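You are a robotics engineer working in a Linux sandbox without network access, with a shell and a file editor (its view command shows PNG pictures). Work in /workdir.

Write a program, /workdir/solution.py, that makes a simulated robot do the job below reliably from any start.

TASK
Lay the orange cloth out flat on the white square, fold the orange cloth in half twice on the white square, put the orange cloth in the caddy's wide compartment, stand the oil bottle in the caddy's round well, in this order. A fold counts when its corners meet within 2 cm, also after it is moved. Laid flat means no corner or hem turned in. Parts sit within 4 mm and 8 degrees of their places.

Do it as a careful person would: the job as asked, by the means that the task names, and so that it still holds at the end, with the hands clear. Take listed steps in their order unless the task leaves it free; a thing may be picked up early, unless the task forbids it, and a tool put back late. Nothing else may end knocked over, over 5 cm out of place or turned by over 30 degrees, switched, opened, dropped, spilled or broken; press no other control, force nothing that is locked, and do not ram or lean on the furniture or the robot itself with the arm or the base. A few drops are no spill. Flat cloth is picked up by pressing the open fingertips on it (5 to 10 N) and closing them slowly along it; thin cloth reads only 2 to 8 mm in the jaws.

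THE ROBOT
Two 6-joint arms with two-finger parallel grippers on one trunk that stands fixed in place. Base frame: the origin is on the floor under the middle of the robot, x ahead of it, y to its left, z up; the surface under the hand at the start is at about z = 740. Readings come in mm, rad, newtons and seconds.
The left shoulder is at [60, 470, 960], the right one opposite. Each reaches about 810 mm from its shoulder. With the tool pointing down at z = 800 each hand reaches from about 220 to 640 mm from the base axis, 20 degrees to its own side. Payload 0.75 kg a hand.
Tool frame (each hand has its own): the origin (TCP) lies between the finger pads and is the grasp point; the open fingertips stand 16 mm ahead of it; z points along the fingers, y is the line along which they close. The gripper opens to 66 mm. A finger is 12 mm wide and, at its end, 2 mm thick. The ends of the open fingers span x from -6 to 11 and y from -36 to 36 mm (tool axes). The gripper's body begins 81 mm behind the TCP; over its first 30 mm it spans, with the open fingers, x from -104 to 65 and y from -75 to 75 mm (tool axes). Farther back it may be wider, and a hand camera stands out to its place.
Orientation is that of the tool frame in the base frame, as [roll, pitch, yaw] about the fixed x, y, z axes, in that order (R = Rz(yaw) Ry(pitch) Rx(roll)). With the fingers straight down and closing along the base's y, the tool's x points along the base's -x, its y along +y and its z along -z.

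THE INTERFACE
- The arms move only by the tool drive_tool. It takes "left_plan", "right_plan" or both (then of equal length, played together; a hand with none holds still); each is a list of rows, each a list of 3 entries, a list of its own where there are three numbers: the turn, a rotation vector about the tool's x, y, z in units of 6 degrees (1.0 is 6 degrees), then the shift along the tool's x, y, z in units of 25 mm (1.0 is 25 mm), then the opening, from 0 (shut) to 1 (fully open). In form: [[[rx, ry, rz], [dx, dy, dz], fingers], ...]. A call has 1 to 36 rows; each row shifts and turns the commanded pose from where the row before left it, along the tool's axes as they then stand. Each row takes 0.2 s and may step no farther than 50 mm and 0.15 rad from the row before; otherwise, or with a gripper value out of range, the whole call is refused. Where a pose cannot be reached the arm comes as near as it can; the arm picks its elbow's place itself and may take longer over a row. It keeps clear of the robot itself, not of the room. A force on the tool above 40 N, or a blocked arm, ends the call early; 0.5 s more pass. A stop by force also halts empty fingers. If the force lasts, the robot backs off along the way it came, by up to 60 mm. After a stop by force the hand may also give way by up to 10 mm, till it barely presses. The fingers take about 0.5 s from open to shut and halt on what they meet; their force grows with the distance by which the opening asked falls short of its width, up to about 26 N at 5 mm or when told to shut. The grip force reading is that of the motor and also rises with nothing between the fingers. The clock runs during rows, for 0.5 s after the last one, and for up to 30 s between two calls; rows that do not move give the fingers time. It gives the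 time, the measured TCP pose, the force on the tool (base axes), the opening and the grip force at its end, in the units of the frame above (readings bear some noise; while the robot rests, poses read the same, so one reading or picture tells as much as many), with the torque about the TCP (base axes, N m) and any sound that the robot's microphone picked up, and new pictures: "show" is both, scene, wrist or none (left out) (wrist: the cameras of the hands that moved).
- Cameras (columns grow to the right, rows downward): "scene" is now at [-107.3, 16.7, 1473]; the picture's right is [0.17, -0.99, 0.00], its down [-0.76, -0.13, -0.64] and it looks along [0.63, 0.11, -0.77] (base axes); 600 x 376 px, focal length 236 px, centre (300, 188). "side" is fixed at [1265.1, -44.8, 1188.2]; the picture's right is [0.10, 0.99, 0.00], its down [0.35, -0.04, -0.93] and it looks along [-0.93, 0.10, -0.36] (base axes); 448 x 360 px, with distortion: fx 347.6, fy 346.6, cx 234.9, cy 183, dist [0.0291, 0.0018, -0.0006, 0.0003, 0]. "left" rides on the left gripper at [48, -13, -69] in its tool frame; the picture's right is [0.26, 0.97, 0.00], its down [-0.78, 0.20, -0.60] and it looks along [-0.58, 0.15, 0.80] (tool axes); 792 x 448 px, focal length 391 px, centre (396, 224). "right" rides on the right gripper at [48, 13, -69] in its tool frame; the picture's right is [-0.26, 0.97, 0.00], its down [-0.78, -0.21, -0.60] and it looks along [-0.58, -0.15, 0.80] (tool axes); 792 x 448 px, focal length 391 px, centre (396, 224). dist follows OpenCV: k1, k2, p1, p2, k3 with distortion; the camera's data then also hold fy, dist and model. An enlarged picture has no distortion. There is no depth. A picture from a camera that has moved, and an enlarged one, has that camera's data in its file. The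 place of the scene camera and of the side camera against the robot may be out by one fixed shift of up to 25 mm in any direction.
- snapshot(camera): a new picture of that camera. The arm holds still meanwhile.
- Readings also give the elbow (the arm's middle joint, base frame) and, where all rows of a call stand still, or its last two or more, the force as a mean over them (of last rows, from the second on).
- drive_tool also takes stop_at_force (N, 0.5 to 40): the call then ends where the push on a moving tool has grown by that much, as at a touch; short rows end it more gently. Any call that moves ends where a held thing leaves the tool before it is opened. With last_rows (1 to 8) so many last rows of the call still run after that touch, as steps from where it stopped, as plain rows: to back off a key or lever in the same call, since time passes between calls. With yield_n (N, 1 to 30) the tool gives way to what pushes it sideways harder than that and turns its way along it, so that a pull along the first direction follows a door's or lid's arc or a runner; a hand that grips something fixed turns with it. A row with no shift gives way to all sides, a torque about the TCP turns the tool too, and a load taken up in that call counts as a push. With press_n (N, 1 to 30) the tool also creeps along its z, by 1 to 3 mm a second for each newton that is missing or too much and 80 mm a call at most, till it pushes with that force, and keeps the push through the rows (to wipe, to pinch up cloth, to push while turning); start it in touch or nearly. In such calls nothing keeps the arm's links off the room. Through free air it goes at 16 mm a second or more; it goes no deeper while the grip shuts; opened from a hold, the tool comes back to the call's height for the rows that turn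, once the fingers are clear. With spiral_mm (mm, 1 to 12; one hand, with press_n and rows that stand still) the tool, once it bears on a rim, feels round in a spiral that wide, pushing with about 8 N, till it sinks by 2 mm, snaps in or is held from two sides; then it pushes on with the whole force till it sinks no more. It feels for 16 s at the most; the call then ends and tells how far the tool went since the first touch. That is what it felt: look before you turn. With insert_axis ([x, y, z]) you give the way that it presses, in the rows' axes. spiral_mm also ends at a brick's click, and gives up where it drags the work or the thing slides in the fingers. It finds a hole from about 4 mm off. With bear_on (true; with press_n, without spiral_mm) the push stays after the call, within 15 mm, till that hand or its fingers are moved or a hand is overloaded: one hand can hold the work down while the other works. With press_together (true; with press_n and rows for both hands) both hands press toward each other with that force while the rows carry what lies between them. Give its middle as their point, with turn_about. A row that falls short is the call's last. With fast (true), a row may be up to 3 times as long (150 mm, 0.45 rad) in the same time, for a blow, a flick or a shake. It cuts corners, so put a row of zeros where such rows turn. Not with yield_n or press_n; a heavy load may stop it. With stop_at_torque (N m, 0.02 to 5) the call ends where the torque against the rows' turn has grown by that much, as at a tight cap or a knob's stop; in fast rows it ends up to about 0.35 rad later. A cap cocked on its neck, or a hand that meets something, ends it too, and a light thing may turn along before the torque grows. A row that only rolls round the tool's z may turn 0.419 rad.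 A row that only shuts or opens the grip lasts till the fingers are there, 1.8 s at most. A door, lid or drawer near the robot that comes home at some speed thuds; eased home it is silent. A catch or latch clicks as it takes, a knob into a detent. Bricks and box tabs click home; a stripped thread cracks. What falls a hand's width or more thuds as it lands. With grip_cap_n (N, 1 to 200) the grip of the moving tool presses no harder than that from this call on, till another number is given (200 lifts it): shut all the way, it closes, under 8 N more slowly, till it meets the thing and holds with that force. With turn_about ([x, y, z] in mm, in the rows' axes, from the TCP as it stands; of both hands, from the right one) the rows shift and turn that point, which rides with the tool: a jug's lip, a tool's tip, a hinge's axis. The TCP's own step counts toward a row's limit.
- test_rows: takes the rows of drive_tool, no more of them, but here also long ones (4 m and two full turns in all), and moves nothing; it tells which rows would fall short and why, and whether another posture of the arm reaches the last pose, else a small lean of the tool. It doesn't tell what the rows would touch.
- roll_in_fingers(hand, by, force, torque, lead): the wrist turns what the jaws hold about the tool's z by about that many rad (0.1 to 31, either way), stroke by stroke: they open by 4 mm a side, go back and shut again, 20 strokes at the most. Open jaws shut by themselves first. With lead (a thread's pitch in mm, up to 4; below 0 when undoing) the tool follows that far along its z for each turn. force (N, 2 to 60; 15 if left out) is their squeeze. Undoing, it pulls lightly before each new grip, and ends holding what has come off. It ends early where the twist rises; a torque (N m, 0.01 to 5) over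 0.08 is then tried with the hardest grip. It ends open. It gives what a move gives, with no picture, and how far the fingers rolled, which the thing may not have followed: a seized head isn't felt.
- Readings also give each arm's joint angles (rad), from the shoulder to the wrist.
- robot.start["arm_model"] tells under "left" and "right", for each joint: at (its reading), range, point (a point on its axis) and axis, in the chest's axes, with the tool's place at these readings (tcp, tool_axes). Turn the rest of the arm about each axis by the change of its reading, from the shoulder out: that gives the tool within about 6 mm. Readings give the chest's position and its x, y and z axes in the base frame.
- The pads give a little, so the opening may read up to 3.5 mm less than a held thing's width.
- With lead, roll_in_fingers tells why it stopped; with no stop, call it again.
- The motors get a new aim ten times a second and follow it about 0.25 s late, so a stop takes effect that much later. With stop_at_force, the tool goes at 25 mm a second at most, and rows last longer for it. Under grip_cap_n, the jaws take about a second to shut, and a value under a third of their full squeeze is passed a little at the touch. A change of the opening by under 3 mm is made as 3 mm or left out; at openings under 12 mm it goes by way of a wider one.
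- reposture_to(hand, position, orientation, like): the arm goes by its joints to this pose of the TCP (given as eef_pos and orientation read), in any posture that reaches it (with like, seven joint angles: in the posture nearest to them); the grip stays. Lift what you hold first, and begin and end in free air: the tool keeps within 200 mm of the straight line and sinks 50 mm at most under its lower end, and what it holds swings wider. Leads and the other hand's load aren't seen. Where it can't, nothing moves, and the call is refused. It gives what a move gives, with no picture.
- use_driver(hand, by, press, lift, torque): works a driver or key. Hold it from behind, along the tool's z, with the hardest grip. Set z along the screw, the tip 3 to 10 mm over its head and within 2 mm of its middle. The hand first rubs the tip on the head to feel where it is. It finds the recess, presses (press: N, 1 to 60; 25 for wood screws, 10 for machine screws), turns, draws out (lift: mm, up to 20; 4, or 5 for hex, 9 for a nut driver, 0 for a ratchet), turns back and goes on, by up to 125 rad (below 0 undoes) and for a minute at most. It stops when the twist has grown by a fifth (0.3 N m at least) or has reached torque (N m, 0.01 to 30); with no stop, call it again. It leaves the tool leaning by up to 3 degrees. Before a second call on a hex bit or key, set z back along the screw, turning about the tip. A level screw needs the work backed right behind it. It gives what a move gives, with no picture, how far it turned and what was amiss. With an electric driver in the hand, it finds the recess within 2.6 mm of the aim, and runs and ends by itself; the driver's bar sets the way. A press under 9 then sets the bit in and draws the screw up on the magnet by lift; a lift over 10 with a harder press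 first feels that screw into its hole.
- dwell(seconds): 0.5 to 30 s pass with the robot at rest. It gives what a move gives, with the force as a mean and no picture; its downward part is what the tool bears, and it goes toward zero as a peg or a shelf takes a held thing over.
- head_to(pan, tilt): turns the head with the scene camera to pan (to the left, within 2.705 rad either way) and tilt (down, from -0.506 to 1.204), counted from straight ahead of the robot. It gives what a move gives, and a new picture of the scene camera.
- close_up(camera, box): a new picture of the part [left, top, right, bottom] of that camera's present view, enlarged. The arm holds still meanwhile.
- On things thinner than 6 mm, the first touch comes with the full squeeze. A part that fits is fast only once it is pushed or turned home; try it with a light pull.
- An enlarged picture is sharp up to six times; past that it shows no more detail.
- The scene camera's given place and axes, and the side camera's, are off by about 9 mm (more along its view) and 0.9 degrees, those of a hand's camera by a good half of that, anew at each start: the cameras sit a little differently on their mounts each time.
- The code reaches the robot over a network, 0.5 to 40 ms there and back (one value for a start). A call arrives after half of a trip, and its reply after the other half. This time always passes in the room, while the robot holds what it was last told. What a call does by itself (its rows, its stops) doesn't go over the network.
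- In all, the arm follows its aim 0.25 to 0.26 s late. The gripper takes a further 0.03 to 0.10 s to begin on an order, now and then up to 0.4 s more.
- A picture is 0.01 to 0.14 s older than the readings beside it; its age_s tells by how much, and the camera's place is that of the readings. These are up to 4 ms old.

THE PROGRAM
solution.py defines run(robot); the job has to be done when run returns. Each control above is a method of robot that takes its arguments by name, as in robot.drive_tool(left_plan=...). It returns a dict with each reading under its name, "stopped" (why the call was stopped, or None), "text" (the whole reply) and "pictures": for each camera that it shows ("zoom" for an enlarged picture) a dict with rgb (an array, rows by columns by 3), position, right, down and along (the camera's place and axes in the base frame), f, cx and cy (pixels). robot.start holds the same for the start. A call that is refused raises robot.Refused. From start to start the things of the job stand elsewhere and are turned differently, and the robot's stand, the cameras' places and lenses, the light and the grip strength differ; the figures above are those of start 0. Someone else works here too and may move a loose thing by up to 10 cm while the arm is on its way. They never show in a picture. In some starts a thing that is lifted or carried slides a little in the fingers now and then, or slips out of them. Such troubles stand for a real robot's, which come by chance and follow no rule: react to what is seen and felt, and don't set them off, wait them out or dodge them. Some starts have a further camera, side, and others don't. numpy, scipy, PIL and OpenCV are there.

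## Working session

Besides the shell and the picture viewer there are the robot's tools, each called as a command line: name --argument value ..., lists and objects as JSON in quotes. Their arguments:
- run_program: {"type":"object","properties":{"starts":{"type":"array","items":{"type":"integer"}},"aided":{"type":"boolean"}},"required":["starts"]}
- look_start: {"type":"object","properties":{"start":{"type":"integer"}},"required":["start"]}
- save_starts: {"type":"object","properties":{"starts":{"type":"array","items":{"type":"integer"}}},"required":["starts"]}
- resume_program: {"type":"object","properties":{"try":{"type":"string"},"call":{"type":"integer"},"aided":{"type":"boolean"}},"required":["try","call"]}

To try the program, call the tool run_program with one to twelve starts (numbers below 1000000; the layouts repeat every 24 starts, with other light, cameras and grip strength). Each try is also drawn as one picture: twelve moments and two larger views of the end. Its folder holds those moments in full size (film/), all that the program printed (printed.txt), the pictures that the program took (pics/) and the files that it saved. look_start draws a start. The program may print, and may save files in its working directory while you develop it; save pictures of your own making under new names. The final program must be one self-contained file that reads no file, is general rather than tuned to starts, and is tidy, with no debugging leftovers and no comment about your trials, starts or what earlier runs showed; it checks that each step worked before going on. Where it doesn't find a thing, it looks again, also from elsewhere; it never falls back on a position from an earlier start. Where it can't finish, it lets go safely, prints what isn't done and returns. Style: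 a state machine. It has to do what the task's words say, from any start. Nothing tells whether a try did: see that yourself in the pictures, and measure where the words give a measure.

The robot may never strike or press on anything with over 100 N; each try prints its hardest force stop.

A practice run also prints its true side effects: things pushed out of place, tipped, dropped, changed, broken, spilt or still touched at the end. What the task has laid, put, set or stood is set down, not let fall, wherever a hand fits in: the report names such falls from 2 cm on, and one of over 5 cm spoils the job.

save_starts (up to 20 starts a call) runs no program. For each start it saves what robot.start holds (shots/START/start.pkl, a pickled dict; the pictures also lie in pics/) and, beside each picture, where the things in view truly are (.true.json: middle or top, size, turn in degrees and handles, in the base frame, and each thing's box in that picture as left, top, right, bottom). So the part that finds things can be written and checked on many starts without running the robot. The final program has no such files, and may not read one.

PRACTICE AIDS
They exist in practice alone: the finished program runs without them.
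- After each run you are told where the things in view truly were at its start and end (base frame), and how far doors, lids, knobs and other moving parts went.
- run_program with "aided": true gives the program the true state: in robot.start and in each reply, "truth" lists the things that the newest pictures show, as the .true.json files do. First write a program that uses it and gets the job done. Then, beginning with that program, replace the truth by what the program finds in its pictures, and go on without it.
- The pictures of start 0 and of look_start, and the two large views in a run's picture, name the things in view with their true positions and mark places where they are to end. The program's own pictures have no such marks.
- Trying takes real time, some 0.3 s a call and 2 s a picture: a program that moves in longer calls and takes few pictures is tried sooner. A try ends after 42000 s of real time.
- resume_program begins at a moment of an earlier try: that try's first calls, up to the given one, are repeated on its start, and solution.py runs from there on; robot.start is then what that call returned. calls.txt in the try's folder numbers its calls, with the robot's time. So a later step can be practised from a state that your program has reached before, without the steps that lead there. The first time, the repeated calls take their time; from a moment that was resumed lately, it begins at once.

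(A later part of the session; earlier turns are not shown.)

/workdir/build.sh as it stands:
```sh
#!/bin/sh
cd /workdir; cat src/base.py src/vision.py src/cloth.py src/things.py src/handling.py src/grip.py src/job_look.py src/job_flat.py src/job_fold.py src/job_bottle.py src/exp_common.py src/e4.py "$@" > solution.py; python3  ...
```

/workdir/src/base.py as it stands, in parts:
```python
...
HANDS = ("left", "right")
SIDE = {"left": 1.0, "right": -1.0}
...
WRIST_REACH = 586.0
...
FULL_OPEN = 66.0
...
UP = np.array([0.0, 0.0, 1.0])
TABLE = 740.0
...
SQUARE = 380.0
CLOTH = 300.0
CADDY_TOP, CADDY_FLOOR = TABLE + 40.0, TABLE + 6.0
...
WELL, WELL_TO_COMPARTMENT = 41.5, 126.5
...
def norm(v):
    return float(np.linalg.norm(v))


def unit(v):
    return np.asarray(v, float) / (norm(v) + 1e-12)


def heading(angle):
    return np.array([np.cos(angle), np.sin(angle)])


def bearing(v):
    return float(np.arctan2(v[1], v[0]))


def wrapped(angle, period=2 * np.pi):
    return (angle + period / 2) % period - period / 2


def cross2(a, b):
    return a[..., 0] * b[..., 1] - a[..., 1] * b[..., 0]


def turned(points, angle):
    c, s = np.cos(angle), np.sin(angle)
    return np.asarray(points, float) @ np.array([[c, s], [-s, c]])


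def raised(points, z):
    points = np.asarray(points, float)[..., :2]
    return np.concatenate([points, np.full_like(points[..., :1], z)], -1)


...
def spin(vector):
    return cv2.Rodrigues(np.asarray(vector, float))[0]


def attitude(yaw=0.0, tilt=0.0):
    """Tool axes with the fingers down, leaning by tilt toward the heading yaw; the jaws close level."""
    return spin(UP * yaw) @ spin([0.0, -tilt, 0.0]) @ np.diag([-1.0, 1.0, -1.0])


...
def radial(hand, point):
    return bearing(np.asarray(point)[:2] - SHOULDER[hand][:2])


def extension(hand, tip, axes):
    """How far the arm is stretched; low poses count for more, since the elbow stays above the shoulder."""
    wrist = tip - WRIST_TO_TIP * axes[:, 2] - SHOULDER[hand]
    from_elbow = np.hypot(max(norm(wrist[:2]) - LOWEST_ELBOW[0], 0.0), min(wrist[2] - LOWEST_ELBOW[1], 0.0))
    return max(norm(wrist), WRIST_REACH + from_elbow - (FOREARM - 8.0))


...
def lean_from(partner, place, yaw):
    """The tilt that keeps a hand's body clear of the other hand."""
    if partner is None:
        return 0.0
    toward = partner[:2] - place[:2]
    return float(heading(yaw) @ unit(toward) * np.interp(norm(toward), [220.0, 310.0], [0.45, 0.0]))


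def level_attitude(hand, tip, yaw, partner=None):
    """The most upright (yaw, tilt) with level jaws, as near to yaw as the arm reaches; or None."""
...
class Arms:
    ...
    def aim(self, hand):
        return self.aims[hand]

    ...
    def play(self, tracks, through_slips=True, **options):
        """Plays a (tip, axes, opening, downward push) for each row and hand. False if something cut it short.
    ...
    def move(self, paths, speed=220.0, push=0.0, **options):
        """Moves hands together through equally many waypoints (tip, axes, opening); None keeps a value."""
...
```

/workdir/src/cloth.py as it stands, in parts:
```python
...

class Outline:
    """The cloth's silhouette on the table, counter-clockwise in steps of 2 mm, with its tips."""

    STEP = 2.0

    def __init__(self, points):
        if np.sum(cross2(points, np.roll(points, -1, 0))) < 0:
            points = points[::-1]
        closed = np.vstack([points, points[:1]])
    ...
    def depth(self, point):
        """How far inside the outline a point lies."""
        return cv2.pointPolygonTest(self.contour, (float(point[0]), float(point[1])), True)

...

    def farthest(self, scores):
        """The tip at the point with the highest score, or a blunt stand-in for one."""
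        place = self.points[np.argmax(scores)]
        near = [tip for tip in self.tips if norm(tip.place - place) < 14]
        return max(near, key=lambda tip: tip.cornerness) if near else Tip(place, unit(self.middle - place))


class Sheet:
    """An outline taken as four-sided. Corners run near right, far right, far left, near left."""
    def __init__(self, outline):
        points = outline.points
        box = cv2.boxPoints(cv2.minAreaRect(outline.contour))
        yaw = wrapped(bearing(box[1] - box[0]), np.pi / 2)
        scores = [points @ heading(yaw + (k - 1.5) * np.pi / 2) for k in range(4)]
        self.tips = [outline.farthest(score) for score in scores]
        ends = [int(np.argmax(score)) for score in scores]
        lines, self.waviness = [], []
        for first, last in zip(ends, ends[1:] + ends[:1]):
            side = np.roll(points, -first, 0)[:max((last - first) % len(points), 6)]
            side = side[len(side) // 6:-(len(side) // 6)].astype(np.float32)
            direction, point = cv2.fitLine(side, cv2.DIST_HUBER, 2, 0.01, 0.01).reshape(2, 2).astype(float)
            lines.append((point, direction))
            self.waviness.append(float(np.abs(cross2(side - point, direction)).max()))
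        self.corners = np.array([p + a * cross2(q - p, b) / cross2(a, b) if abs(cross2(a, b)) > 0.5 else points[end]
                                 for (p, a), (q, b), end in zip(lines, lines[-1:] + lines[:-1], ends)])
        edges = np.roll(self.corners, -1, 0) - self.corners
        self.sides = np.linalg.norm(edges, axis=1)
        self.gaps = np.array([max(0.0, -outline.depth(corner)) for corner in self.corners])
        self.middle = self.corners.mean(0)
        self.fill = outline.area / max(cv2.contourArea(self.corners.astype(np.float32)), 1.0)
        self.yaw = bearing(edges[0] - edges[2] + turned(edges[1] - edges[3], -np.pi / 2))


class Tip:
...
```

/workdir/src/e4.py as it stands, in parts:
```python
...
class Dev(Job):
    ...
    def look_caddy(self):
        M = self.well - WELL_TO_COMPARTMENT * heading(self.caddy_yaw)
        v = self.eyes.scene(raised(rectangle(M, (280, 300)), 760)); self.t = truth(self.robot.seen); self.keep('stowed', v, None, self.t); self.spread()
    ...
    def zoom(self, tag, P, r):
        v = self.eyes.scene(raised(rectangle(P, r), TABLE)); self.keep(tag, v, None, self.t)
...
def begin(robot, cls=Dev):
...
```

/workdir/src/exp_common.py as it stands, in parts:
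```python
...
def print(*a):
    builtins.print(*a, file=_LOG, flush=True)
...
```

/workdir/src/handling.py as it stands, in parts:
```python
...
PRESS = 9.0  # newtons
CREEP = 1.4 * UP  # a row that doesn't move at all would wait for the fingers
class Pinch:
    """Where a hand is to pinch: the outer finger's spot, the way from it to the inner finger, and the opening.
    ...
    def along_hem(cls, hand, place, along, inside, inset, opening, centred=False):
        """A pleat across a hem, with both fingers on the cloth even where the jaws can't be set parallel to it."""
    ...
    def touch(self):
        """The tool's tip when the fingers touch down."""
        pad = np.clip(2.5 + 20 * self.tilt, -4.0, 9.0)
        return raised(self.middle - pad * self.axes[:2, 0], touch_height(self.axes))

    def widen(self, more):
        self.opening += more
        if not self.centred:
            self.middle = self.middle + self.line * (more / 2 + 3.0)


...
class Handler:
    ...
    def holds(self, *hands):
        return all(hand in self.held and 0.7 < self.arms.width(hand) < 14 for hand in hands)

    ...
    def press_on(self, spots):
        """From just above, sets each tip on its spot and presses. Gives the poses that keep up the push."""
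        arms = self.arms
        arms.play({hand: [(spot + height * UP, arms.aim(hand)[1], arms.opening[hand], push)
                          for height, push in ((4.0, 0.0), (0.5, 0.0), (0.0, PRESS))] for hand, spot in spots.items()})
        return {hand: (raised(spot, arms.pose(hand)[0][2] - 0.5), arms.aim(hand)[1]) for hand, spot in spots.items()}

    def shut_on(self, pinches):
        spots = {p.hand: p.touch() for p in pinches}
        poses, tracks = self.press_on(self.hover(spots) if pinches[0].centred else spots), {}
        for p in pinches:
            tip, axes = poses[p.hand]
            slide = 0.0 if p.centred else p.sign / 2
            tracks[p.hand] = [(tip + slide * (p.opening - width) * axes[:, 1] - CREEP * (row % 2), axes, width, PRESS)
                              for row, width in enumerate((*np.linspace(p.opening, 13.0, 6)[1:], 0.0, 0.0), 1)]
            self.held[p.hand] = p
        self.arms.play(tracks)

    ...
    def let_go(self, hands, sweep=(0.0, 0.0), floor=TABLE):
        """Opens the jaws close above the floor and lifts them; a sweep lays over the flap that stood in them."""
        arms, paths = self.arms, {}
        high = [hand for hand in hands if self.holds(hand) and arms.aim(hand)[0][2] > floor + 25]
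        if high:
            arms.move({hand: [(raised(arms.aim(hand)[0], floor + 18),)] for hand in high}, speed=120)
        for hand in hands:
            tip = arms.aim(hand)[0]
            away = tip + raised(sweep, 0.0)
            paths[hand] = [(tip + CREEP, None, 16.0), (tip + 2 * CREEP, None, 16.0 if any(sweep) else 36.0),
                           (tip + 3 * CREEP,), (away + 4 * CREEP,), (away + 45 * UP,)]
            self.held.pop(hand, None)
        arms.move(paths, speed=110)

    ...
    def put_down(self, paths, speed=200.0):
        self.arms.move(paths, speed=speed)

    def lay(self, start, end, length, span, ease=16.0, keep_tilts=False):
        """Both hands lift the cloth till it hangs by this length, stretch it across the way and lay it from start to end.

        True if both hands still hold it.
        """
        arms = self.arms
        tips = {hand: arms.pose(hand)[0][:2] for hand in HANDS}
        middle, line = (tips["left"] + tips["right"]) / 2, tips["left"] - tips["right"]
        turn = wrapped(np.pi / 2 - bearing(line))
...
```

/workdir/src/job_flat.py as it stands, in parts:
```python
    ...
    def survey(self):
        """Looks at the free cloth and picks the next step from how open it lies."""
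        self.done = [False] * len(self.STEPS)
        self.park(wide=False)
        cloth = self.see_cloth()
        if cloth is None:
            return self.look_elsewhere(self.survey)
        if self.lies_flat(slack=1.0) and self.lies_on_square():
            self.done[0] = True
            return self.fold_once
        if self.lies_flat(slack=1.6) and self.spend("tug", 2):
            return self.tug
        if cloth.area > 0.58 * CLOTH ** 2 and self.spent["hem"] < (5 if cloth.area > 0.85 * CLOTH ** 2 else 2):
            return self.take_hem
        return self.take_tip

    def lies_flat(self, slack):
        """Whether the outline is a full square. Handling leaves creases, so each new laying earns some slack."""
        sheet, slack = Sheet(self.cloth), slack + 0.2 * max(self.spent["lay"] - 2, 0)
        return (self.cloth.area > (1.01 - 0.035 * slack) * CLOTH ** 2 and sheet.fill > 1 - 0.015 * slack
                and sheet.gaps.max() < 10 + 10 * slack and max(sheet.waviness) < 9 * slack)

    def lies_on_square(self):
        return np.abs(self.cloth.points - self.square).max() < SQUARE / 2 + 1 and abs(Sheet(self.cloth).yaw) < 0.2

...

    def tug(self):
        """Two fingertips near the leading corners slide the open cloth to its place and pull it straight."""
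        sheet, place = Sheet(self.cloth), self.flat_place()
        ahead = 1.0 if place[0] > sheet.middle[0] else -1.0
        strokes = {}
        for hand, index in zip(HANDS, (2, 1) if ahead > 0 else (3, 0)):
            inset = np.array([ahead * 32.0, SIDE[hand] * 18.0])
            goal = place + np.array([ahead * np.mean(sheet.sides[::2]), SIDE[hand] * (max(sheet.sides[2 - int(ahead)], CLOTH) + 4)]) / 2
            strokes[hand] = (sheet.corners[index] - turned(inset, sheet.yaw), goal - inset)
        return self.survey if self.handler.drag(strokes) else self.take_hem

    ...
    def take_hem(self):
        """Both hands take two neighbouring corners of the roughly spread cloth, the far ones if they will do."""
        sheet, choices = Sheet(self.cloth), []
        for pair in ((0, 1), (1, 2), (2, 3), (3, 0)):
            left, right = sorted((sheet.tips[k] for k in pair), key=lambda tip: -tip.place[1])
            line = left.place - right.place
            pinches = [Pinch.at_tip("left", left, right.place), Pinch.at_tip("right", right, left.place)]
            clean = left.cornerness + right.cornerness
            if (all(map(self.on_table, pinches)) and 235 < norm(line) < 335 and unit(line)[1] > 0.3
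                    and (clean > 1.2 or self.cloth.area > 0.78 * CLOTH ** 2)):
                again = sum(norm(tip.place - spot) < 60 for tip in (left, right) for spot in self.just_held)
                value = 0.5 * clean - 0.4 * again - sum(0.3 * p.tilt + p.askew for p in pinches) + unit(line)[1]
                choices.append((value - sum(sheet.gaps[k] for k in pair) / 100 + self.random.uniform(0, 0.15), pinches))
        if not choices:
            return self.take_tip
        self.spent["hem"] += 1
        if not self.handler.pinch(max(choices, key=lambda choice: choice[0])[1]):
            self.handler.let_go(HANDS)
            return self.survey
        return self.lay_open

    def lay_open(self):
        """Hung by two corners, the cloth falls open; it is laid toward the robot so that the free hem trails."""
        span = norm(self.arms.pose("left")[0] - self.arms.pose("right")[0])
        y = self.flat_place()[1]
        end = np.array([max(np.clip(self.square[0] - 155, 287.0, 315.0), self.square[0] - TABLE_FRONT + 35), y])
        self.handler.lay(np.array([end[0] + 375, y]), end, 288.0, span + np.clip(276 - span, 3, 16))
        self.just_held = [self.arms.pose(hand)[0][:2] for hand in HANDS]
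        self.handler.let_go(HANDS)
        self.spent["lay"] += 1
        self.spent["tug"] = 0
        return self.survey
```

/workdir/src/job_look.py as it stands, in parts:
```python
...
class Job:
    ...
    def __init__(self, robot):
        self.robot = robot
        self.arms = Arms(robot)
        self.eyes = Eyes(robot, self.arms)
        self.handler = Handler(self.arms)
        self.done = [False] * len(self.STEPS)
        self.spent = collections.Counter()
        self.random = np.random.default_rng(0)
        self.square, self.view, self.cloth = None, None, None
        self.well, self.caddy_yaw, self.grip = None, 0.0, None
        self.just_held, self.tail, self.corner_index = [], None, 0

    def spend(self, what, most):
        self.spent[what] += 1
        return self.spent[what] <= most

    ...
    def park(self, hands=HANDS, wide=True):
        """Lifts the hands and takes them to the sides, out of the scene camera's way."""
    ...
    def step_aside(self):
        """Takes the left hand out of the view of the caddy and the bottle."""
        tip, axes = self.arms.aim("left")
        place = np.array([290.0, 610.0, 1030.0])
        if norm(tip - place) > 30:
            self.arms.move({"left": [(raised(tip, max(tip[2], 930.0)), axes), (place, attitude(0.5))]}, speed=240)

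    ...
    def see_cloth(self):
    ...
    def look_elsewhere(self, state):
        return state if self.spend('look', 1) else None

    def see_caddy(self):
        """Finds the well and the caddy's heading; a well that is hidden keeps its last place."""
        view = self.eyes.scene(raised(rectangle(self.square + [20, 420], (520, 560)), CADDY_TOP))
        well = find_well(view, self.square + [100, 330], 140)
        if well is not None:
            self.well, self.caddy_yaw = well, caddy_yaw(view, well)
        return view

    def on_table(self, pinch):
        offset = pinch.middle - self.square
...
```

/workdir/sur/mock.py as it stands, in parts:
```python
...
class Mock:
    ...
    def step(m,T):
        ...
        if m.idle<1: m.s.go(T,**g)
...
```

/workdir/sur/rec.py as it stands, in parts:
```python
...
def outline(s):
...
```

```bash
cd /workdir && cat src/things.py src/job_bottle.py; sed -n '/^class Eyes/,/def calibrate/p' src/vision.py
```

```text
# ---------------------------------------------------------------- the caddy and the bottle

def arc(radius, z, middle, width, count=16):
    angles = middle + np.linspace(-width / 2, width / 2, count, endpoint=width < 6)
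    return raised(radius * heading(angles).T, z)


def edge_contrast(view, image, edge, places, gap):
    """For each place, how much higher the image is inside each point of edge(gap) than outside it."""
    inner, outer = (sample(image, view.project(raised(places, 0.0)[..., None, :] + edge(d))) for d in (-gap, gap))
    return inner - outer


def best_place(score, around, reach):
    """The place within reach where score(places, gap) peaks, searched ever finer, and its score."""
    peak = 0.0
    for step, gap in ((2.5, 3.0), (0.7, 1.6), (0.2, 0.9)):
        marks = np.arange(-reach, reach + step / 2, step)
        places = around + np.stack(np.meshgrid(marks, marks), -1).reshape(-1, 2)
        scores = score(places, gap)
        around, reach, peak = places[np.argmax(scores)], 2 * step, max(peak, scores.max())
    return around, peak


def find_well(view, around, reach):
    """The middle of the well's rim: a round hole, darker than the wood all round it."""
    rgb = cv2.GaussianBlur(view.rgb, (0, 0), 0.8)
    dark = -np.log(rgb[..., 1] + 10)

    def score(places, gap):
        contrast = edge_contrast(view, dark, lambda d: arc(WELL / 2 + d, CADDY_TOP, 0.0, 2 * np.pi, 24), places, gap)
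        return np.clip(contrast, -0.5, 0.5).mean(1) if gap > 2 else np.clip(contrast, -0.5, 0.9).mean(1)

    place, peak = best_place(score, around, reach)
    return place if peak > 0.33 else None


def caddy_yaw(view, well):
    """The heading from the compartment to the well, from the compartment's rim."""
    light = np.log(cv2.GaussianBlur(view.rgb[..., 1], (0, 0), 0.8) + 10)
    along = np.linspace(-0.45, 0.45, 30)

    def contrast(yaw):
        total = 0.0
        for middle, outward in (((COMPARTMENT[0] / 2, 0), (1, 0)), ((0, COMPARTMENT[1] / 2), (0, 1)),
                                ((0, -COMPARTMENT[1] / 2), (0, -1))):
            edge = np.add(middle, along[:, None] * turned(outward, np.pi / 2) * COMPARTMENT) - [WELL_TO_COMPARTMENT, 0]
            inner, outer = (sample(light, view.project(raised(well + turned(edge + d * np.array(outward), yaw), CADDY_TOP)))
                            for d in (-2.5, 2.5))
            total += np.clip(outer - inner, -0.3, 0.3).mean()
        return total

    yaws = np.arange(-0.8, 0.8, 0.01)
    return float(yaws[np.argmax(ndimage.uniform_filter1d([contrast(yaw) for yaw in yaws], 3))])


def find_bottle(view, around, reach, foot=TABLE, with_body=True):
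    """Where the bottle stands, from the outlines of its grey cap and its brown body."""
    rgb = cv2.GaussianBlur(view.rgb, (0, 0), 0.8)
    colour = rgb[..., 0] - rgb[..., 2]
    grey = np.interp(colour / max(np.percentile(colour, 75), 10.0), [0.15, 0.6], [1.0, 0.0])
    brown = np.interp(warmth(rgb), [0.35, 0.6], [0.0, 1.0])
    away = bearing(around - view.position[:2])

    def cap(d):
        return np.vstack([arc(CAP / 2 + d, foot + BOTTLE_HEIGHT, away, np.pi),
                          arc(CAP / 2 + d, foot + BOTTLE_HEIGHT - CAP_HEIGHT, away + np.pi, np.pi)])

    def body(d):
        return np.vstack([arc(BOTTLE / 2 + d, foot + height, away, np.pi, 2) for height in (4, 10, 16, 22, 28, 80)])

    def score(places, gap):
        fit = edge_contrast(view, grey, cap, places, gap).mean(1)
        return np.sqrt(np.maximum(fit, 0) * np.maximum(edge_contrast(view, brown, body, places, gap).mean(1), 0)) if with_body else fit

    place, peak = best_place(score, around, reach)
    return place if peak > 0.45 else None

    # ------------------------------------------------------------ states that stand the bottle in the well

    def look_down(self, place, back, z, tilt):
        """The left hand's picture from just above a place."""
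        yaw = radial("left", place)
        spot, tip = place - back * heading(yaw), self.arms.aim("left")[0]
        height = max(z, TABLE + BOTTLE_HEIGHT + 45)
        self.arms.move({"left": [(raised(tip, max(tip[2], height)),),
                                 (raised(spot, height), attitude(yaw, tilt), FULL_OPEN), (raised(spot, z),)]})
        self.arms.rest(["left"], show="wrist")
        return self.eyes.wrist("left")

    def see_bottle(self, view):
        """The bottle's foot, wherever it stands upright; or None."""
        for floor, around, reach in ((TABLE, self.square + [40, 480], 220), (CADDY_TOP, self.well, 110)):
            place = find_bottle(view, around, reach, floor)
            if place is not None:
                return raised(place, floor)
        return None

    def take_bottle(self):
        self.step_aside()
        view = self.see_caddy()
        foot = self.see_bottle(view) if self.well is not None else None
        if not self.spend("bottle", 8):
            return None
        if foot is None:
            return self.look_elsewhere(self.take_bottle)
        yaw = radial("left", self.well)
        stance = level_attitude("left", raised(self.well + 12 * heading(yaw), 870), yaw)
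        tilt = max(0.18, stance[1] if stance else 0.6)
        well = find_well(self.look_down(self.well, 38, CADDY_TOP + 78, tilt), self.well, 25)
        if well is None:
            return self.take_bottle
        place = find_bottle(self.look_down(foot[:2], 12, foot[2] + BOTTLE_HEIGHT + 34, tilt), foot[:2], 40, foot[2], False)
        if place is None:
            return self.take_bottle
        outward = raised(heading(radial("left", place)), 0.0)
        grip = raised(place, foot[2] + 60) + 2 * outward
        self.arms.move({"left": [(grip + 45 * UP - 8 * outward,), (grip,), (None, None, 46.0), (None, None, 0.0), (None,)]},
                       speed=120)
        tip, axes = self.arms.pose("left")
        self.grip = BottleGrip(axes.T @ (raised(place, foot[2]) - tip) * [1, 0, 1], tilt, well - self.well)
        return self.carry_bottle if self.holds_bottle() else self.leave_bottle

    def holds_bottle(self):
        return abs(self.arms.width("left") - BOTTLE + 2) < 4

    def move_bottle(self, feet, speed):
        """Takes the held bottle's foot through (place, lean) pairs. True if it is still in the jaws."""
        path = [self.grip.pose(foot, lean) for foot, lean in feet]
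        return self.arms.move({"left": path}, speed=speed, through_slips=False) and self.holds_bottle()

    def carry_bottle(self):
        """Low round the caddy to the side of the well, then up and over it."""
        foot = self.grip.foot(*self.arms.pose("left"))
        local = turned(foot[:2] - self.well, -self.caddy_yaw)
        low = max(foot[2], TABLE) + 14
        side = self.well + turned([-10.0, np.sign(local[1]) * (COMPARTMENT[1] / 2 + 55)], self.caddy_yaw)
        if abs(local[1]) < COMPARTMENT[1] / 2 + 25:
            side = foot[:2]
        if not self.move_bottle([(raised(foot, low), 0.0), (raised(side, low), 0.0)], 55):
            return self.leave_bottle
        before = self.well
        self.see_caddy()
        if self.well is None or norm(self.well - before) < 2.5:
            self.well = before
        over = raised(self.well + self.grip.well_error, CADDY_TOP + 18)
        if not self.move_bottle([(raised(side, over[2]), 0.0), (over, 0.0)], 55):
            return self.leave_bottle
        return self.insert_bottle

    def insert_bottle(self):
        """The leaning bottle dips its edge into the well, which centres it; then it is righted and lowered."""
        rim = raised(self.well + self.grip.well_error, CADDY_TOP)
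        outward = raised(heading(radial("left", rim)), 0.0)

        def dipped(lean, depth, beyond):
            return rim + beyond * outward + (BOTTLE / 2 * np.sin(lean) - depth) * UP, lean

        if not self.move_bottle([dipped(0.3, -6.0, 3.0)], 60):
            return self.leave_bottle
        rim = rim - np.clip(self.arms.miss("left"), -3, 3)
        self.move_bottle([dipped(0.3, 5.0, 2.0), dipped(0.3, 7.0, -1.0)], 20)
        self.move_bottle([dipped(lean, depth, -2.0) for lean, depth in ((0.24, 7.5), (0.18, 8.0), (0.12, 9.0), (0.06, 10.0))]
                         + [dipped(0.0, 11.0, 0.0)], 20)
        if self.arms.miss("left")[2] < 6:
            self.move_bottle([dipped(0.0, CADDY_TOP - CADDY_FLOOR + 1.0, 0.0)], 35)
        if self.holds_bottle() and self.grip.foot(*self.arms.pose("left"))[2] > CADDY_TOP - 12 and self.spend("insertion", 4):
            self.move_bottle([dipped(0.0, -14.0, 0.0)], 60)
            self.grip.well_error = self.grip.well_error + turned([2.5, 0.0], 2.4 * self.spent["insertion"])
            return self.insert_bottle
        return self.leave_bottle

    def leave_bottle(self):
        """Sets down what is still held where it is, opens the hand and lifts it clear."""
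        arms = self.arms
        if arms.width("left") > 15 and self.grip.foot(*arms.pose("left"))[2] > CADDY_FLOOR + 4:
            arms.move({"left": [(raised(arms.aim("left")[0], TABLE + 56),)]}, speed=25, stop_at_force=12)
        tip, axes = arms.pose("left")
        arms.move({"left": [(tip, axes), (None, None, 48.0), (None, None, FULL_OPEN), (None,)]})
        arms.move({"left": [(tip - 45 * axes[:, 2],), (raised(tip - 45 * axes[:, 2], tip[2] + 110),)]}, speed=120)
        return self.check_bottle

    def check_bottle(self):
        """The cap has to stand over the well, at the height of a bottle on the well's floor."""
        self.step_aside()
        view = self.eyes.scene(raised(rectangle(self.well + [50, 0], (330, 300)), CADDY_TOP))
        self.done[3] = find_bottle(view, self.well, 12, CADDY_FLOOR, False) is not None
        return None if self.done[3] else self.take_bottle
class Eyes:
    """Takes pictures and gives them the true places of their cameras."""

    CAMERA_SPREAD = np.array([12.0, 12.0, 16.0, 0.015, 0.015, 0.015])
    ARM_SPREAD = np.array([0.02, 0.008, 0.008, 0.06, 0.03, 0.05, 5.0, 5.0, 5.0, 0.01, 0.01, 0.01])

    def __init__(self, robot, arms):
        self.robot, self.arms = robot, arms
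        self.whole = None
        self.mount = {hand: np.zeros(6) for hand in HANDS}

    def turn_head(self, pan, tilt):
        self.arms.last = self.robot.head_to(pan=pan, tilt=tilt)
        self.whole = View(self.arms.last["pictures"]["scene"])

    def scene(self, points):
        """A close-up of the scene camera that takes in these points."""
        pixels = self.whole.project(points)
        low = np.clip(np.floor(pixels.min(0)), 0, self.whole.size - 20)
        high = np.clip(np.ceil(pixels.max(0)), low + 20, self.whole.size)
        reply = self.robot.close_up(camera="scene", box=[int(v) for v in (*low, *high)])
        return View(reply["pictures"]["zoom"]).placed(self.whole.position, self.whole.axes)

    def raw_wrist(self, hand):
        """The hand's picture of the last call, with the camera's place in the tool frame and the read pose."""
        view = View(self.arms.last["pictures"][hand])
        tip, axes = self.arms.reading(hand)
        local = view.placed(axes.T @ (view.position - tip), axes.T @ view.axes)
        return local, (tip, axes), joint_lines(hand, tip, axes)

    @staticmethod
    def mounted(local, mount):
        return local.placed(local.position + mount[:3], spin(mount[3:]) @ local.axes)

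    def true_wrist(self, shot, errors):
        local, pose, lines = shot
        local = self.mounted(local, errors[6:])
        tip, axes = displaced(lines, errors[:6], *pose)
        return local.placed(tip + axes @ local.position, axes @ local.axes)

    def wrist(self, hand):
        return self.true_wrist(self.raw_wrist(hand), np.concatenate([self.arms.offsets[hand], self.mount[hand]]))

    def calibrate(self, middle, scene, shots):
```

```bash
cd /workdir && mkdir -p old/v4 && cp src/*.py old/v4/ && python3 - <<'P'
import re
def sub(f,a,b,n=1):
    s=open(f).read(); assert s.count(a)>=1,(f,a); open(f,'w').write(s.replace(a,b) if n==0 else s.replace(a,b,n))
# ---- cloth
sub('src/cloth.py','''    def farthest(self, scores):''','''    def corner_near(self, place):
        """Where the edges beside a corner would meet if nothing were turned in."""
        index = int(np.argmin(np.linalg.norm(self.points - place, axis=1)))
        corner = crossing(*(fitted_line(self.points[(index + way * np.arange(15, 45)) % len(self.points)]) for way in (1, -1)))
        return corner if corner is not None and norm(corner - place) < 25 else place

    def farthest(self, scores):''')
sub('src/cloth.py','''class Outline:''','''def fitted_line(points):
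    direction, point = cv2.fitLine(points.astype(np.float32), cv2.DIST_HUBER, 2, 0.01, 0.01).reshape(2, 2).astype(float)
    return point, direction


def crossing(first, second, least=0.5):
    """Where two lines (point, direction) cross, or None if they are nearly parallel."""
    (p, a), (q, b) = first, second
    return p + a * cross2(q - p, b) / cross2(a, b) if abs(cross2(a, b)) > least else None


class Outline:''')
s=open('src/cloth.py').read()
a=s.index('            side = side[len(side) // 6'); b=s.index('        self.yaw = bearing(edges[0]')
s=s[:a]+'''            side = side[len(side) // 6:-(len(side) // 6)]
            lines.append(fitted_line(side))
            self.waviness.append(float(np.abs(cross2(side - lines[-1][0], lines[-1][1])).max()))
        frame = [crossing(line, before) for line, before in zip(lines, lines[-1:] + lines[:-1])]
        frame = np.array([points[end] if corner is None else corner for corner, end in zip(frame, ends)])
        self.fill = outline.area / max(cv2.contourArea(frame.astype(np.float32)), 1.0)
        self.corners = np.array([outline.corner_near(corner) for corner in frame])
        edges = np.roll(self.corners, -1, 0) - self.corners
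        self.sides = np.linalg.norm(edges, axis=1)
        self.inward = [unit(unit(ahead) - unit(behind)) for ahead, behind in zip(edges, np.roll(edges, 1, 0))]
        # Seen from the robot, a near corner that stands up a little looks shorter than it is.
        self.gaps = np.maximum([-outline.depth(corner) for corner in self.corners] - np.array([3.5, 0.0, 0.0, 3.5]), 0.0)
        self.middle = self.corners.mean(0)
'''+s[b:]
open('src/cloth.py','w').write(s)
# ---- handling
sub('src/handling.py','''    def widen(self, more):''','''    def face_about(self):
        """The same pinch with the hand turned by half a turn."""
        self.yaw, self.tilt, self.sign = wrapped(self.yaw + np.pi), -self.tilt, -self.sign
        self.axes = attitude(self.yaw, self.tilt)

    def rolled(self, angle):
        """The axes with the outer finger raised by this angle."""
        return spin(angle * raised(turned(self.line, np.pi / 2), 0.0)) @ self.axes

    def widen(self, more):''')
sub('src/handling.py','''    @staticmethod
    def trail(''','''    def smooth(self, pinches):
        """A pinch backward: the inner finger pins the cloth while the outer one skims over the corner and flattens it."""
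        arms = self.arms
        strokes = list(zip(np.linspace(13.0, FULL_OPEN, 9), np.linspace(2.6, 0.8, 9)))

        def pose(p, pin, width, lift):
            return pin + raised(-p.line * width / 2, lift / 2), p.rolled(lift / width), width

        pins = {p.hand: p.touch() + raised(p.line * p.opening / 2, 0.0) for p in pinches}
        starts = {p.hand: pose(p, pins[p.hand], *strokes[0]) for p in pinches}
        if not arms.move({hand: [(tip + 70 * UP, axes, width), (tip + 35 * UP,), (tip + 12 * UP,)]
                          for hand, (tip, axes, width) in starts.items()}):
            return
        pressed = self.press_on({hand: start[0] for hand, start in starts.items()})
        arms.play({p.hand: [(*pose(p, pins[p.hand] + pressed[p.hand][0] - starts[p.hand][0], *stroke), PRESS)
                            for stroke in strokes[1:]] for p in pinches})
        arms.move({p.hand: [(arms.aim(p.hand)[0] + 50 * UP,)] for p in pinches}, speed=130)

    @staticmethod
    def trail(''')
s=open('src/handling.py').read()
a=s.index('    def lay(self, start, end, length')
s=s[:a]+'''    def lay(self, start, end, length, span, ease=16.0, splay=None):
        """Both hands lift the cloth till it hangs by this length, stretch it across the way and lay it from start to end.

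        Jaws that hold corners are turned to the splay, which keeps the hem between them from rolling over.
        True if both hands still hold the cloth.
        """
        arms = self.arms
        tips = {hand: arms.pose(hand)[0][:2] for hand in HANDS}
        middle, line = (tips["left"] + tips["right"]) / 2, tips["left"] - tips["right"]
        turn = wrapped(np.pi / 2 - bearing(line))
        yaws = {hand: radial(hand, tips[hand]) + wrapped(bearing(arms.aim(hand)[1][:2, 1]) - np.pi / 2 - radial(hand, tips[hand]))
                for hand in HANDS}
        twists = {hand: 0.0 if splay is None else -SIDE[hand] * splay - wrapped(yaws[hand] - bearing(line), np.pi) for hand in HANDS}

        def waypoint(hand, place, height, share, width, twisted=0.0):
            half = SIDE[hand] * width / 2 * heading(bearing(line) + share * turn)
            tip = raised(place + half, TABLE + height)
            yaw = yaws[hand] + share * turn + twisted * twists[hand]
            yaw = np.clip(yaw, radial(hand, tip) - 2.6, radial(hand, tip) + 2.6)
            return tip, attitude(yaw, lean_from(place - half, tip, yaw))

        arms.move({hand: [(raised(tips[hand] - SIDE[hand] * ease / 2 * unit(line), TABLE + 45),)] for hand in HANDS})
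        if not self.holds(*HANDS):
            return False
        lift, down = {}, {}
        for hand in HANDS:
            lift[hand] = [waypoint(hand, middle + share * (start - middle), np.interp(share, [0.0, 0.8], [90.0, length + 35]),
                                   share, norm(line) - ease, share / 2) for share in np.linspace(0, 1, 6)]
            lift[hand].append(waypoint(hand, start, length + 35, 1.0, span, 0.5))
            down[hand] = [waypoint(hand, start + gone * unit(end - start), height, 1.0, span, twisted)
                          for (gone, height), twisted in zip(self.trail(length, norm(end - start)), (0.5, 0.7, 1.0, 1.0))]
            tip, axes = down[hand][-1]
            yaw = bearing(axes[:2, 1]) - np.pi / 2
            if extension(hand, tip, axes) > WRIST_REACH:
                stance = level_attitude(hand, raised(tip, TABLE), yaw)
                if stance:
                    axes = attitude(*stance) @ spin(np.pi * UP * (abs(wrapped(stance[0] - yaw)) > np.pi / 2))
            down[hand][-2:] = [(tip + 9 * norm(axes[:2, 2]) * UP, axes) for tip, _ in down[hand][-2:]]
        arms.move(lift)
        self.put_down(down)
        return self.holds(*HANDS)

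    def fan(self, target):
        """The left hand carries its end of a strip's spine over to the other end, and lets go there.

        It first peels the strip back along the diagonal, then circles the spine's middle, so the flap is never slack.
        """
        arms = self.arms
        start = arms.pose("left")[0][:2]
        along = unit(target - start)
        across = turned(along, np.pi / 2)
        pivot = (start + target) / 2 - 17 * across
        yaw = wrapped(bearing(arms.aim("left")[1][:2, 1]) - np.pi / 2)

        def mirrored(angle, height, share=1.0):
            normal = turned(along, angle)
            return (raised(start + 2 * share * normal * ((pivot - start) @ normal), TABLE + height),
                    attitude(yaw - share * (np.pi - 2 * angle)))

        peel = [mirrored(np.pi / 4, height, share) for share, height in ((0.15, 35.0), (0.5, 75.0), (1.0, 40.0))]
        circle = [mirrored(np.pi / 4 * left, np.interp(left, [0.0, 0.15, 0.7, 1.0], [12.0, 35.0, 35.0, 40.0]))
                  for left in np.linspace(1, 0, 9)[1:]]
        arms.move({"left": peel + circle}, speed=110)
        self.let_go(["left"], sweep=-22 * across, floor=TABLE + 4)
'''
open('src/handling.py','w').write(s)
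sub('src/handling.py','''            paths[hand] = [(tip + CREEP, None, 16.0), (tip + 2 * CREEP, None, 16.0 if any(sweep) else 36.0),
                           (tip + 3 * CREEP,), (away + 4 * CREEP,), (away + 45 * UP,)]''','''            paths[hand] = [(tip + CREEP, None, 16.0), (tip, None, 16.0 if any(sweep) else 36.0),
                           (tip + CREEP,), (away,), (away + 45 * UP,)]''')
sub('src/handling.py','''tip + slide * (p.opening - width) * axes[:, 1] - CREEP * (row % 2), axes''','''tip + slide * (p.opening - width) * axes[:, 1] + CREEP * (0.5 - row % 2), axes''')
# ---- flat
s=open('src/job_flat.py').read()
a=s.index('        if self.lies_flat(slack=1.0)'); b=s.index('    def lies_on_square')
s=s[:a]+'''        sheet = Sheet(cloth)
        slack = 1.0 + 0.15 * np.clip(self.spent["lay"] - 3, 0, 4)
        turned_in = sheet.gaps.max() > 6.5 * slack
        if (self.lies_open(2.0) and sheet.gaps.max() < 24 and (turned_in or not self.spent["smooth"])
                and self.spend("smooth", 2)):
            return self.smooth_corners
        if not turned_in and self.lies_open(slack) and self.lies_on_square():
            self.done[0] = True
            return self.fold_once
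        if not turned_in and self.lies_open(1.4 * slack) and self.spend("tug", 2):
            return self.tug
        if cloth.area > 0.58 * CLOTH ** 2 and self.spent["hem"] < (5 if cloth.area > 0.85 * CLOTH ** 2 else 2):
            return self.take_hem
        return self.take_tip

    def lies_open(self, slack):
        """Whether the outline is a full square with straight sides."""
        sheet = Sheet(self.cloth)
        return (self.cloth.area > (1.02 - 0.035 * slack) * CLOTH ** 2 and sheet.fill > 1 - 0.015 * slack
                and max(sheet.waviness) < 9 * slack)

'''+s[b:]
s=s.replace('''    def tug(self):''','''    def smooth_corners(self):
        """A corner that has been pinched stays curled until a finger has pressed it flat."""
        sheet = Sheet(self.cloth)
        for pair in ((3, 0), (2, 1)):
            pinches = [Pinch(hand, sheet.corners[k] - 3 * sheet.inward[k], sheet.inward[k], FULL_OPEN, partner=sheet.corners[other])
                       for hand, k, other in zip(HANDS, pair, pair[::-1]) if self.spent["smooth"] == 1 or sheet.gaps[k] > 5]
            pinches = [pinch for pinch in pinches if self.on_table(pinch)]
            if pinches:
                self.park([hand for hand in HANDS if hand not in (pinch.hand for pinch in pinches)], wide=False)
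                self.handler.smooth(pinches)
        return self.survey

    def tug(self):''')
s=s.replace('''span + np.clip(276 - span, 3, 16))''','''span + np.clip(276 - span, 3, 16), splay=0.7)''')
s=s.replace('''        self.spent["tug"] = 0''','''        self.spent["tug"] = self.spent["smooth"] = 0''')
s=s.replace("- sum(sheet.gaps[k] for k in pair) / 100 +","+ 0.3 * (pair == (1, 2)) +")
open('src/job_flat.py','w').write(s)
P
cat > src/job_fold.py <<'E'

    # ------------------------------------------------------------ states that fold the cloth and put it away

    def fold_once(self):
        """Lifted by the middles of its side hems, the cloth hangs in half; it is laid down so, spine first."""
        arms, corners = self.arms, Sheet(self.cloth).corners
        pinches = []
        for hand, near, far in (("left", 3, 2), ("right", 0, 1)):
            middle = (corners[near] + corners[far]) / 2
            pinches.append(Pinch.along_hem(hand, middle, corners[far] - corners[near], self.cloth.middle - middle, 11.0, 38.0, True))
        if not all(map(self.on_table, pinches)):
            return self.take_hem
        if pinches[0].yaw < 0:
            pinches[0].face_about()  # the left hand needs half a turn to the right for the second fold
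        if not self.handler.pinch(pinches):
            self.handler.let_go(HANDS)
            return self.survey
        self.inset = self.cloth.depth(arms.pose("left")[0])
        span = norm(arms.pose("left")[0] - arms.pose("right")[0])
        room = (SQUARE - np.mean(Sheet(self.cloth).sides[1::2])) / 2 - 8
        end = np.array([max(self.square[0] - 166, 345.0 if self.square[1] > -30 else 0.0),
                        self.square[1] + np.clip(60 - self.square[1], -room, room)])
        if not self.handler.lay(end + [230, 0], end, 132.0, span + 2, ease=4.0):
            self.handler.let_go(HANDS)
            return self.survey
        self.spine_end = arms.pose("right")[0][:2]
        self.handler.let_go(["right"], sweep=(-22.0, 0.0))
        return self.fold_twice

    def fold_twice(self):
        """The left hand, which has kept its hold, folds the strip's left half onto the right one."""
        self.park(["right"])
        sheet = Sheet(self.cloth) if self.see_cloth() else None
        start = self.arms.pose("left")[0][:2]
        along = unit(self.spine_end - start)
        edge = sheet and crossing((start, along), (sheet.corners[0], unit(sheet.corners[1] - sheet.corners[0])))
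        if edge is None or norm(edge - self.spine_end) > 35 or not 125 < sheet.sides[0] < 175:
            self.handler.let_go(["left"])
            return self.survey
        self.handler.fan(edge + (self.overshoot - self.inset) * along)
        return self.check_quarter

    def check_quarter(self):
        self.step_aside()
        if self.see_cloth() is None:
            return self.survey
        sides = Sheet(self.cloth).sides
        if sides.min() < 120 or sides.max() > 180:
            return self.survey
        self.done[1] = True
        return self.take_spine

    def take_spine(self):
        """The left hand takes the middle of the last fold, which faces the caddy and wraps all the layers."""
        self.see_caddy()
        if self.well is None:
            return self.look_elsewhere(self.check_quarter)
        corners = Sheet(self.cloth).corners
        inward = turned(unit(corners[2] - corners[3]), -np.pi / 2)
        pinch = Pinch("left", corners[2:].mean(0) - 6 * inward, inward, 40.0)
        if not self.on_table(pinch):
            return self.survey
        pinch.axes = pinch.rolled(-0.18)
        if not self.handler.pinch([pinch]):
            self.handler.let_go(["left"])
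            return self.check_quarter if self.spend("spine", 3) else None
        return self.stow_cloth

    def stow_cloth(self):
        """Trailing behind the hand, the folded cloth slides over the caddy's wall and sinks into the compartment."""
        arms = self.arms
        tip = arms.aim("left")[0]
        arms.move({"left": [(raised(tip[:2] - 25 * self.handler.held["left"].line, TABLE + 40), attitude(self.caddy_yaw))]}, speed=110)
        self.see_caddy()
        middle, way = self.well - WELL_TO_COMPARTMENT * heading(self.caddy_yaw), heading(self.caddy_yaw + np.pi / 2)
        path = ((-175, 75), (-40, 75), (42, 48), (72, 20))
        self.handler.put_down({"left": [(raised(middle + gone * way, TABLE + height), attitude(self.caddy_yaw))
                                        for gone, height in path]}, 110)
        self.handler.let_go(["left"], sweep=4 * way, floor=CADDY_FLOOR)
        return self.check_stowed

    def check_stowed(self):
        self.step_aside()
        self.look_caddy()
        self.done[2] = True
        return self.take_bottle
E
sed -i 's/self.just_held, self.tail, self.corner_index = \[\], None, 0/self.just_held, self.tail, self.spine_end, self.inset = [], None, None, 0.0/' src/job_look.py
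cat > src/r23.py <<'E'
class Exp(Dev):
    overshoot = 6.
    def fold_twice(self):
        self.tag = 'check_half'; return super().fold_twice()
    def check_quarter(self):
        s = super().check_quarter()
        if self.cloth is not None:
            sh = Sheet(self.cloth); self.zoom('quarter_z', sh.middle, (200, 230))
        return s
def run(robot):
    J = begin(robot, Exp); A = J.arms; state = J.survey if getattr(robot, "flat", False) else J.take_tip
    while state and (A.last['time_s'] < 300 or J.done[0]):
        state = step(J, state)
    print('END', state, A.last['time_s'], J.done)
E
./build.sh src/r23.py && cat sur/mock.py | head -60
```

```text
# local mock of the robot interface (my own stand-in physics), for smoke tests only
import sys, os; sys.path.insert(0,'/workdir/sur')
from rec import *
Z=np.array([0,0,740.])
class Refused(Exception): pass
class Mock:
    Refused=Refused
    def __init__(m,seed,S=None,flat=False):
        rng=m.rng=np.random.default_rng(seed); m.S=np.array(S or [(450,60),(500,10),(500,110),(400,10),(600,10),(500,-90),(550,60)][seed%7],float)
        s=m.s=Sim(tc=.01,n=14,young=3e3,visc=1.5,mu=.8,mut=.8)
        if not flat: heap(s,rng)
        to=m.S if flat else np.array([m.S[0]-40,m.S[1]-370]); s.d.qpos.reshape(-1,3)[:,:2]+=(to-s.P[:,:2].mean(0))/1000; mujoco.mj_forward(s.m,s.d)
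        m.t=0; m.idle=0; m.cmd={h:(np.array([300+rng.uniform(0,30),SIDE[h]*200,1050.]),attitude()) for h in HANDS}; m.w={h:66. for h in HANDS}; m.held={h:False for h in HANDS}; m.open={h:[] for h in HANDS}
        m.pan,m.tilt=0,.85; m.start=m.reply({'scene':m.scene()}); m.calls=0
    def scene(m,box=(0,0,600,376)):
        t=m.tilt; l,tp,r,b=box; k=min(600/(r-l),376/(b-tp)); W,H=int((r-l)*k),int((b-tp)*k)
        return m.render(np.array([-107,0,1473.]),np.array([0,-1,0.]),np.array([-np.sin(t),0,-np.cos(t)]),np.array([np.cos(t),0,-np.sin(t)]),236*k,(300-l)*k,(188-tp)*k,W,H)
    def wrist(m,h):
        p,R=m.cmd[h]; g=SIDE[h]; B=np.array([[.26*g,.97,0],[-.78,.2*g,-.6],[-.58,.15*g,.8]]); u,_,v=np.linalg.svd(B); B=u@v@R.T
        return m.render(p+R@[48,-13*g,-69],*B,391,396,224,792,448)
    def render(m,pos,right,down,along,f,cx,cy,W,H):
        B=np.array([right,down,along]); im=np.full((H,W,3),120,np.uint8)
        def poly(P,c,n=1):
            P=np.concatenate([np.linspace(a,b,n,endpoint=False) for a,b in zip(P,np.roll(P,-1,0))]) if n>1 else P
            Q=(P-pos)@B.T; Q=Q[Q[:,2]>15]
            if len(Q)>2: cv2.fillConvexPoly(im,cv2.convexHull(((Q[:,:2]/Q[:,2:]*f+[cx-.5,cy-.5])*8).astype(np.int32)),c,cv2.LINE_AA,3)
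        poly(raised(rectangle(m.S+[30,60],(760,1300)),740),(160,135,110),30); poly(raised(rectangle(m.S,380),740),(195,195,195),30)
        P=m.s.P+Z; T=P[m.s.tri]; n=np.cross(T[:,1]-T[:,0],T[:,2]-T[:,0]); n=np.abs(n[:,2])/np.linalg.norm(n,axis=1)
        for k in np.argsort(-np.linalg.norm(T.mean(1)-pos,axis=1)): poly(T[k],(np.array([175,115,50])*(.75+.25*n[k])).tolist())
        poly(raised(rectangle(np.array([50,0.]),(244,1200)),833),(60,60,70),30)
        return dict(rgb=im,position=pos,right=right,down=down,along=along,f=f,cx=cx,cy=cy)
    def reply(m,pics=None,text=''):
        r=dict(time_s=m.t,stopped=None,text=text,pictures=pics or {})
        for h in HANDS:
            p,R=m.cmd[h]; p=p+max(0,740.5+9*norm(R[:2,2])-(p+16*R[:,2])[2])*UP
            r.update({h+'_eef_pos':p.tolist(),h+'_orientation':Rotation.from_matrix(R).as_euler('xyz').tolist(),h+'_contact_force':[0,0,0],h+'_grip_width':max(m.w[h],2.*m.held[h]),h+'_grip_force':0,h+'_joint angles':[0]*7})
        r['truth']=[dict(name='orange cloth',own_corners=(m.s.corners()+Z).round().tolist(),lies_open=round(outline(m.s).area/9e4,2) if pics else 0,top_z=round(m.s.P[:,2].max()+740)),dict(name='white square',top=[*m.S,740])]
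        return r
    def tip(m,h): p,R=m.cmd[h]; t=p+16*R[:,2]-Z; t[2]=max(t[2],1); return t
    def step(m,T):
        m.t+=T; g={h[0]:(m.tip(h)+m.off[h],) for h in HANDS if m.held[h]}; m.idle=0 if g else m.idle+T
        if m.idle<1: m.s.go(T,**g)
    off={}
    def drive_tool(m,left_plan=None,right_plan=None,show=None,fast=False,**o):
        plans={h:p for h,p in (('left',left_plan),('right',right_plan)) if p is not None}; n={len(p) for p in plans.values()}; text=''; m.calls+=1
        assert len(n)==1 and 1<=min(n)<=36
        for k in range(min(n)):
            for h,p in plans.items():
                r,d,f=p[k]; r=np.radians(6)*np.array(r); d=25*np.array(d); assert 0<=f<=1 and norm(r)<=.15*(1+2*fast) and norm(d)<=50*(1+2*fast)
                P,R=m.cmd[h]; P,R=P+R@d,R@spin(r); tip=P+16*R[:,2]
                if extension(h,tip,R)>596: text='out of reach'; print('MOCK out of reach',h,tip.round()); break
                if abs(wrist_bend(h,tip,R))<.12: print('MOCK singular',h,tip.round())
                m.cmd[h]=(P,R); w=f*66
                if w>12: m.open[h]=(m.open[h]+[(m.tip(h),w)] if w<m.w[h] else [(m.tip(h),w)])[-5:]
                if w<8 and m.w[h]>=8:
                    c,ww=m.open[h][0] if m.open[h] else (m.tip(h),20); q=(m.s.P-raised(c,m.tip(h)[2]))@R; cost=np.maximum(np.abs(q[:,0])/13,np.abs(q[:,1])/(ww/2+5))+(q[:,2]>14)*9+(q[:,2]<-60)*9
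                    idx=np.flatnonzero(cost<max(1,min(cost.min()+.01,1.4)))
                    if len(idx):
                        m.s.grab(h[0],idx); m.held[h]=True; m.off[h]=2*UP; E=m.s.e0+'lr'.index(h[0])*m.s.n**2+idx; m.s.m.eq_data[E,3:6]*=.5
                if w>=8 and m.held[h]: m.s.drop(h[0]); m.held[h]=False
```

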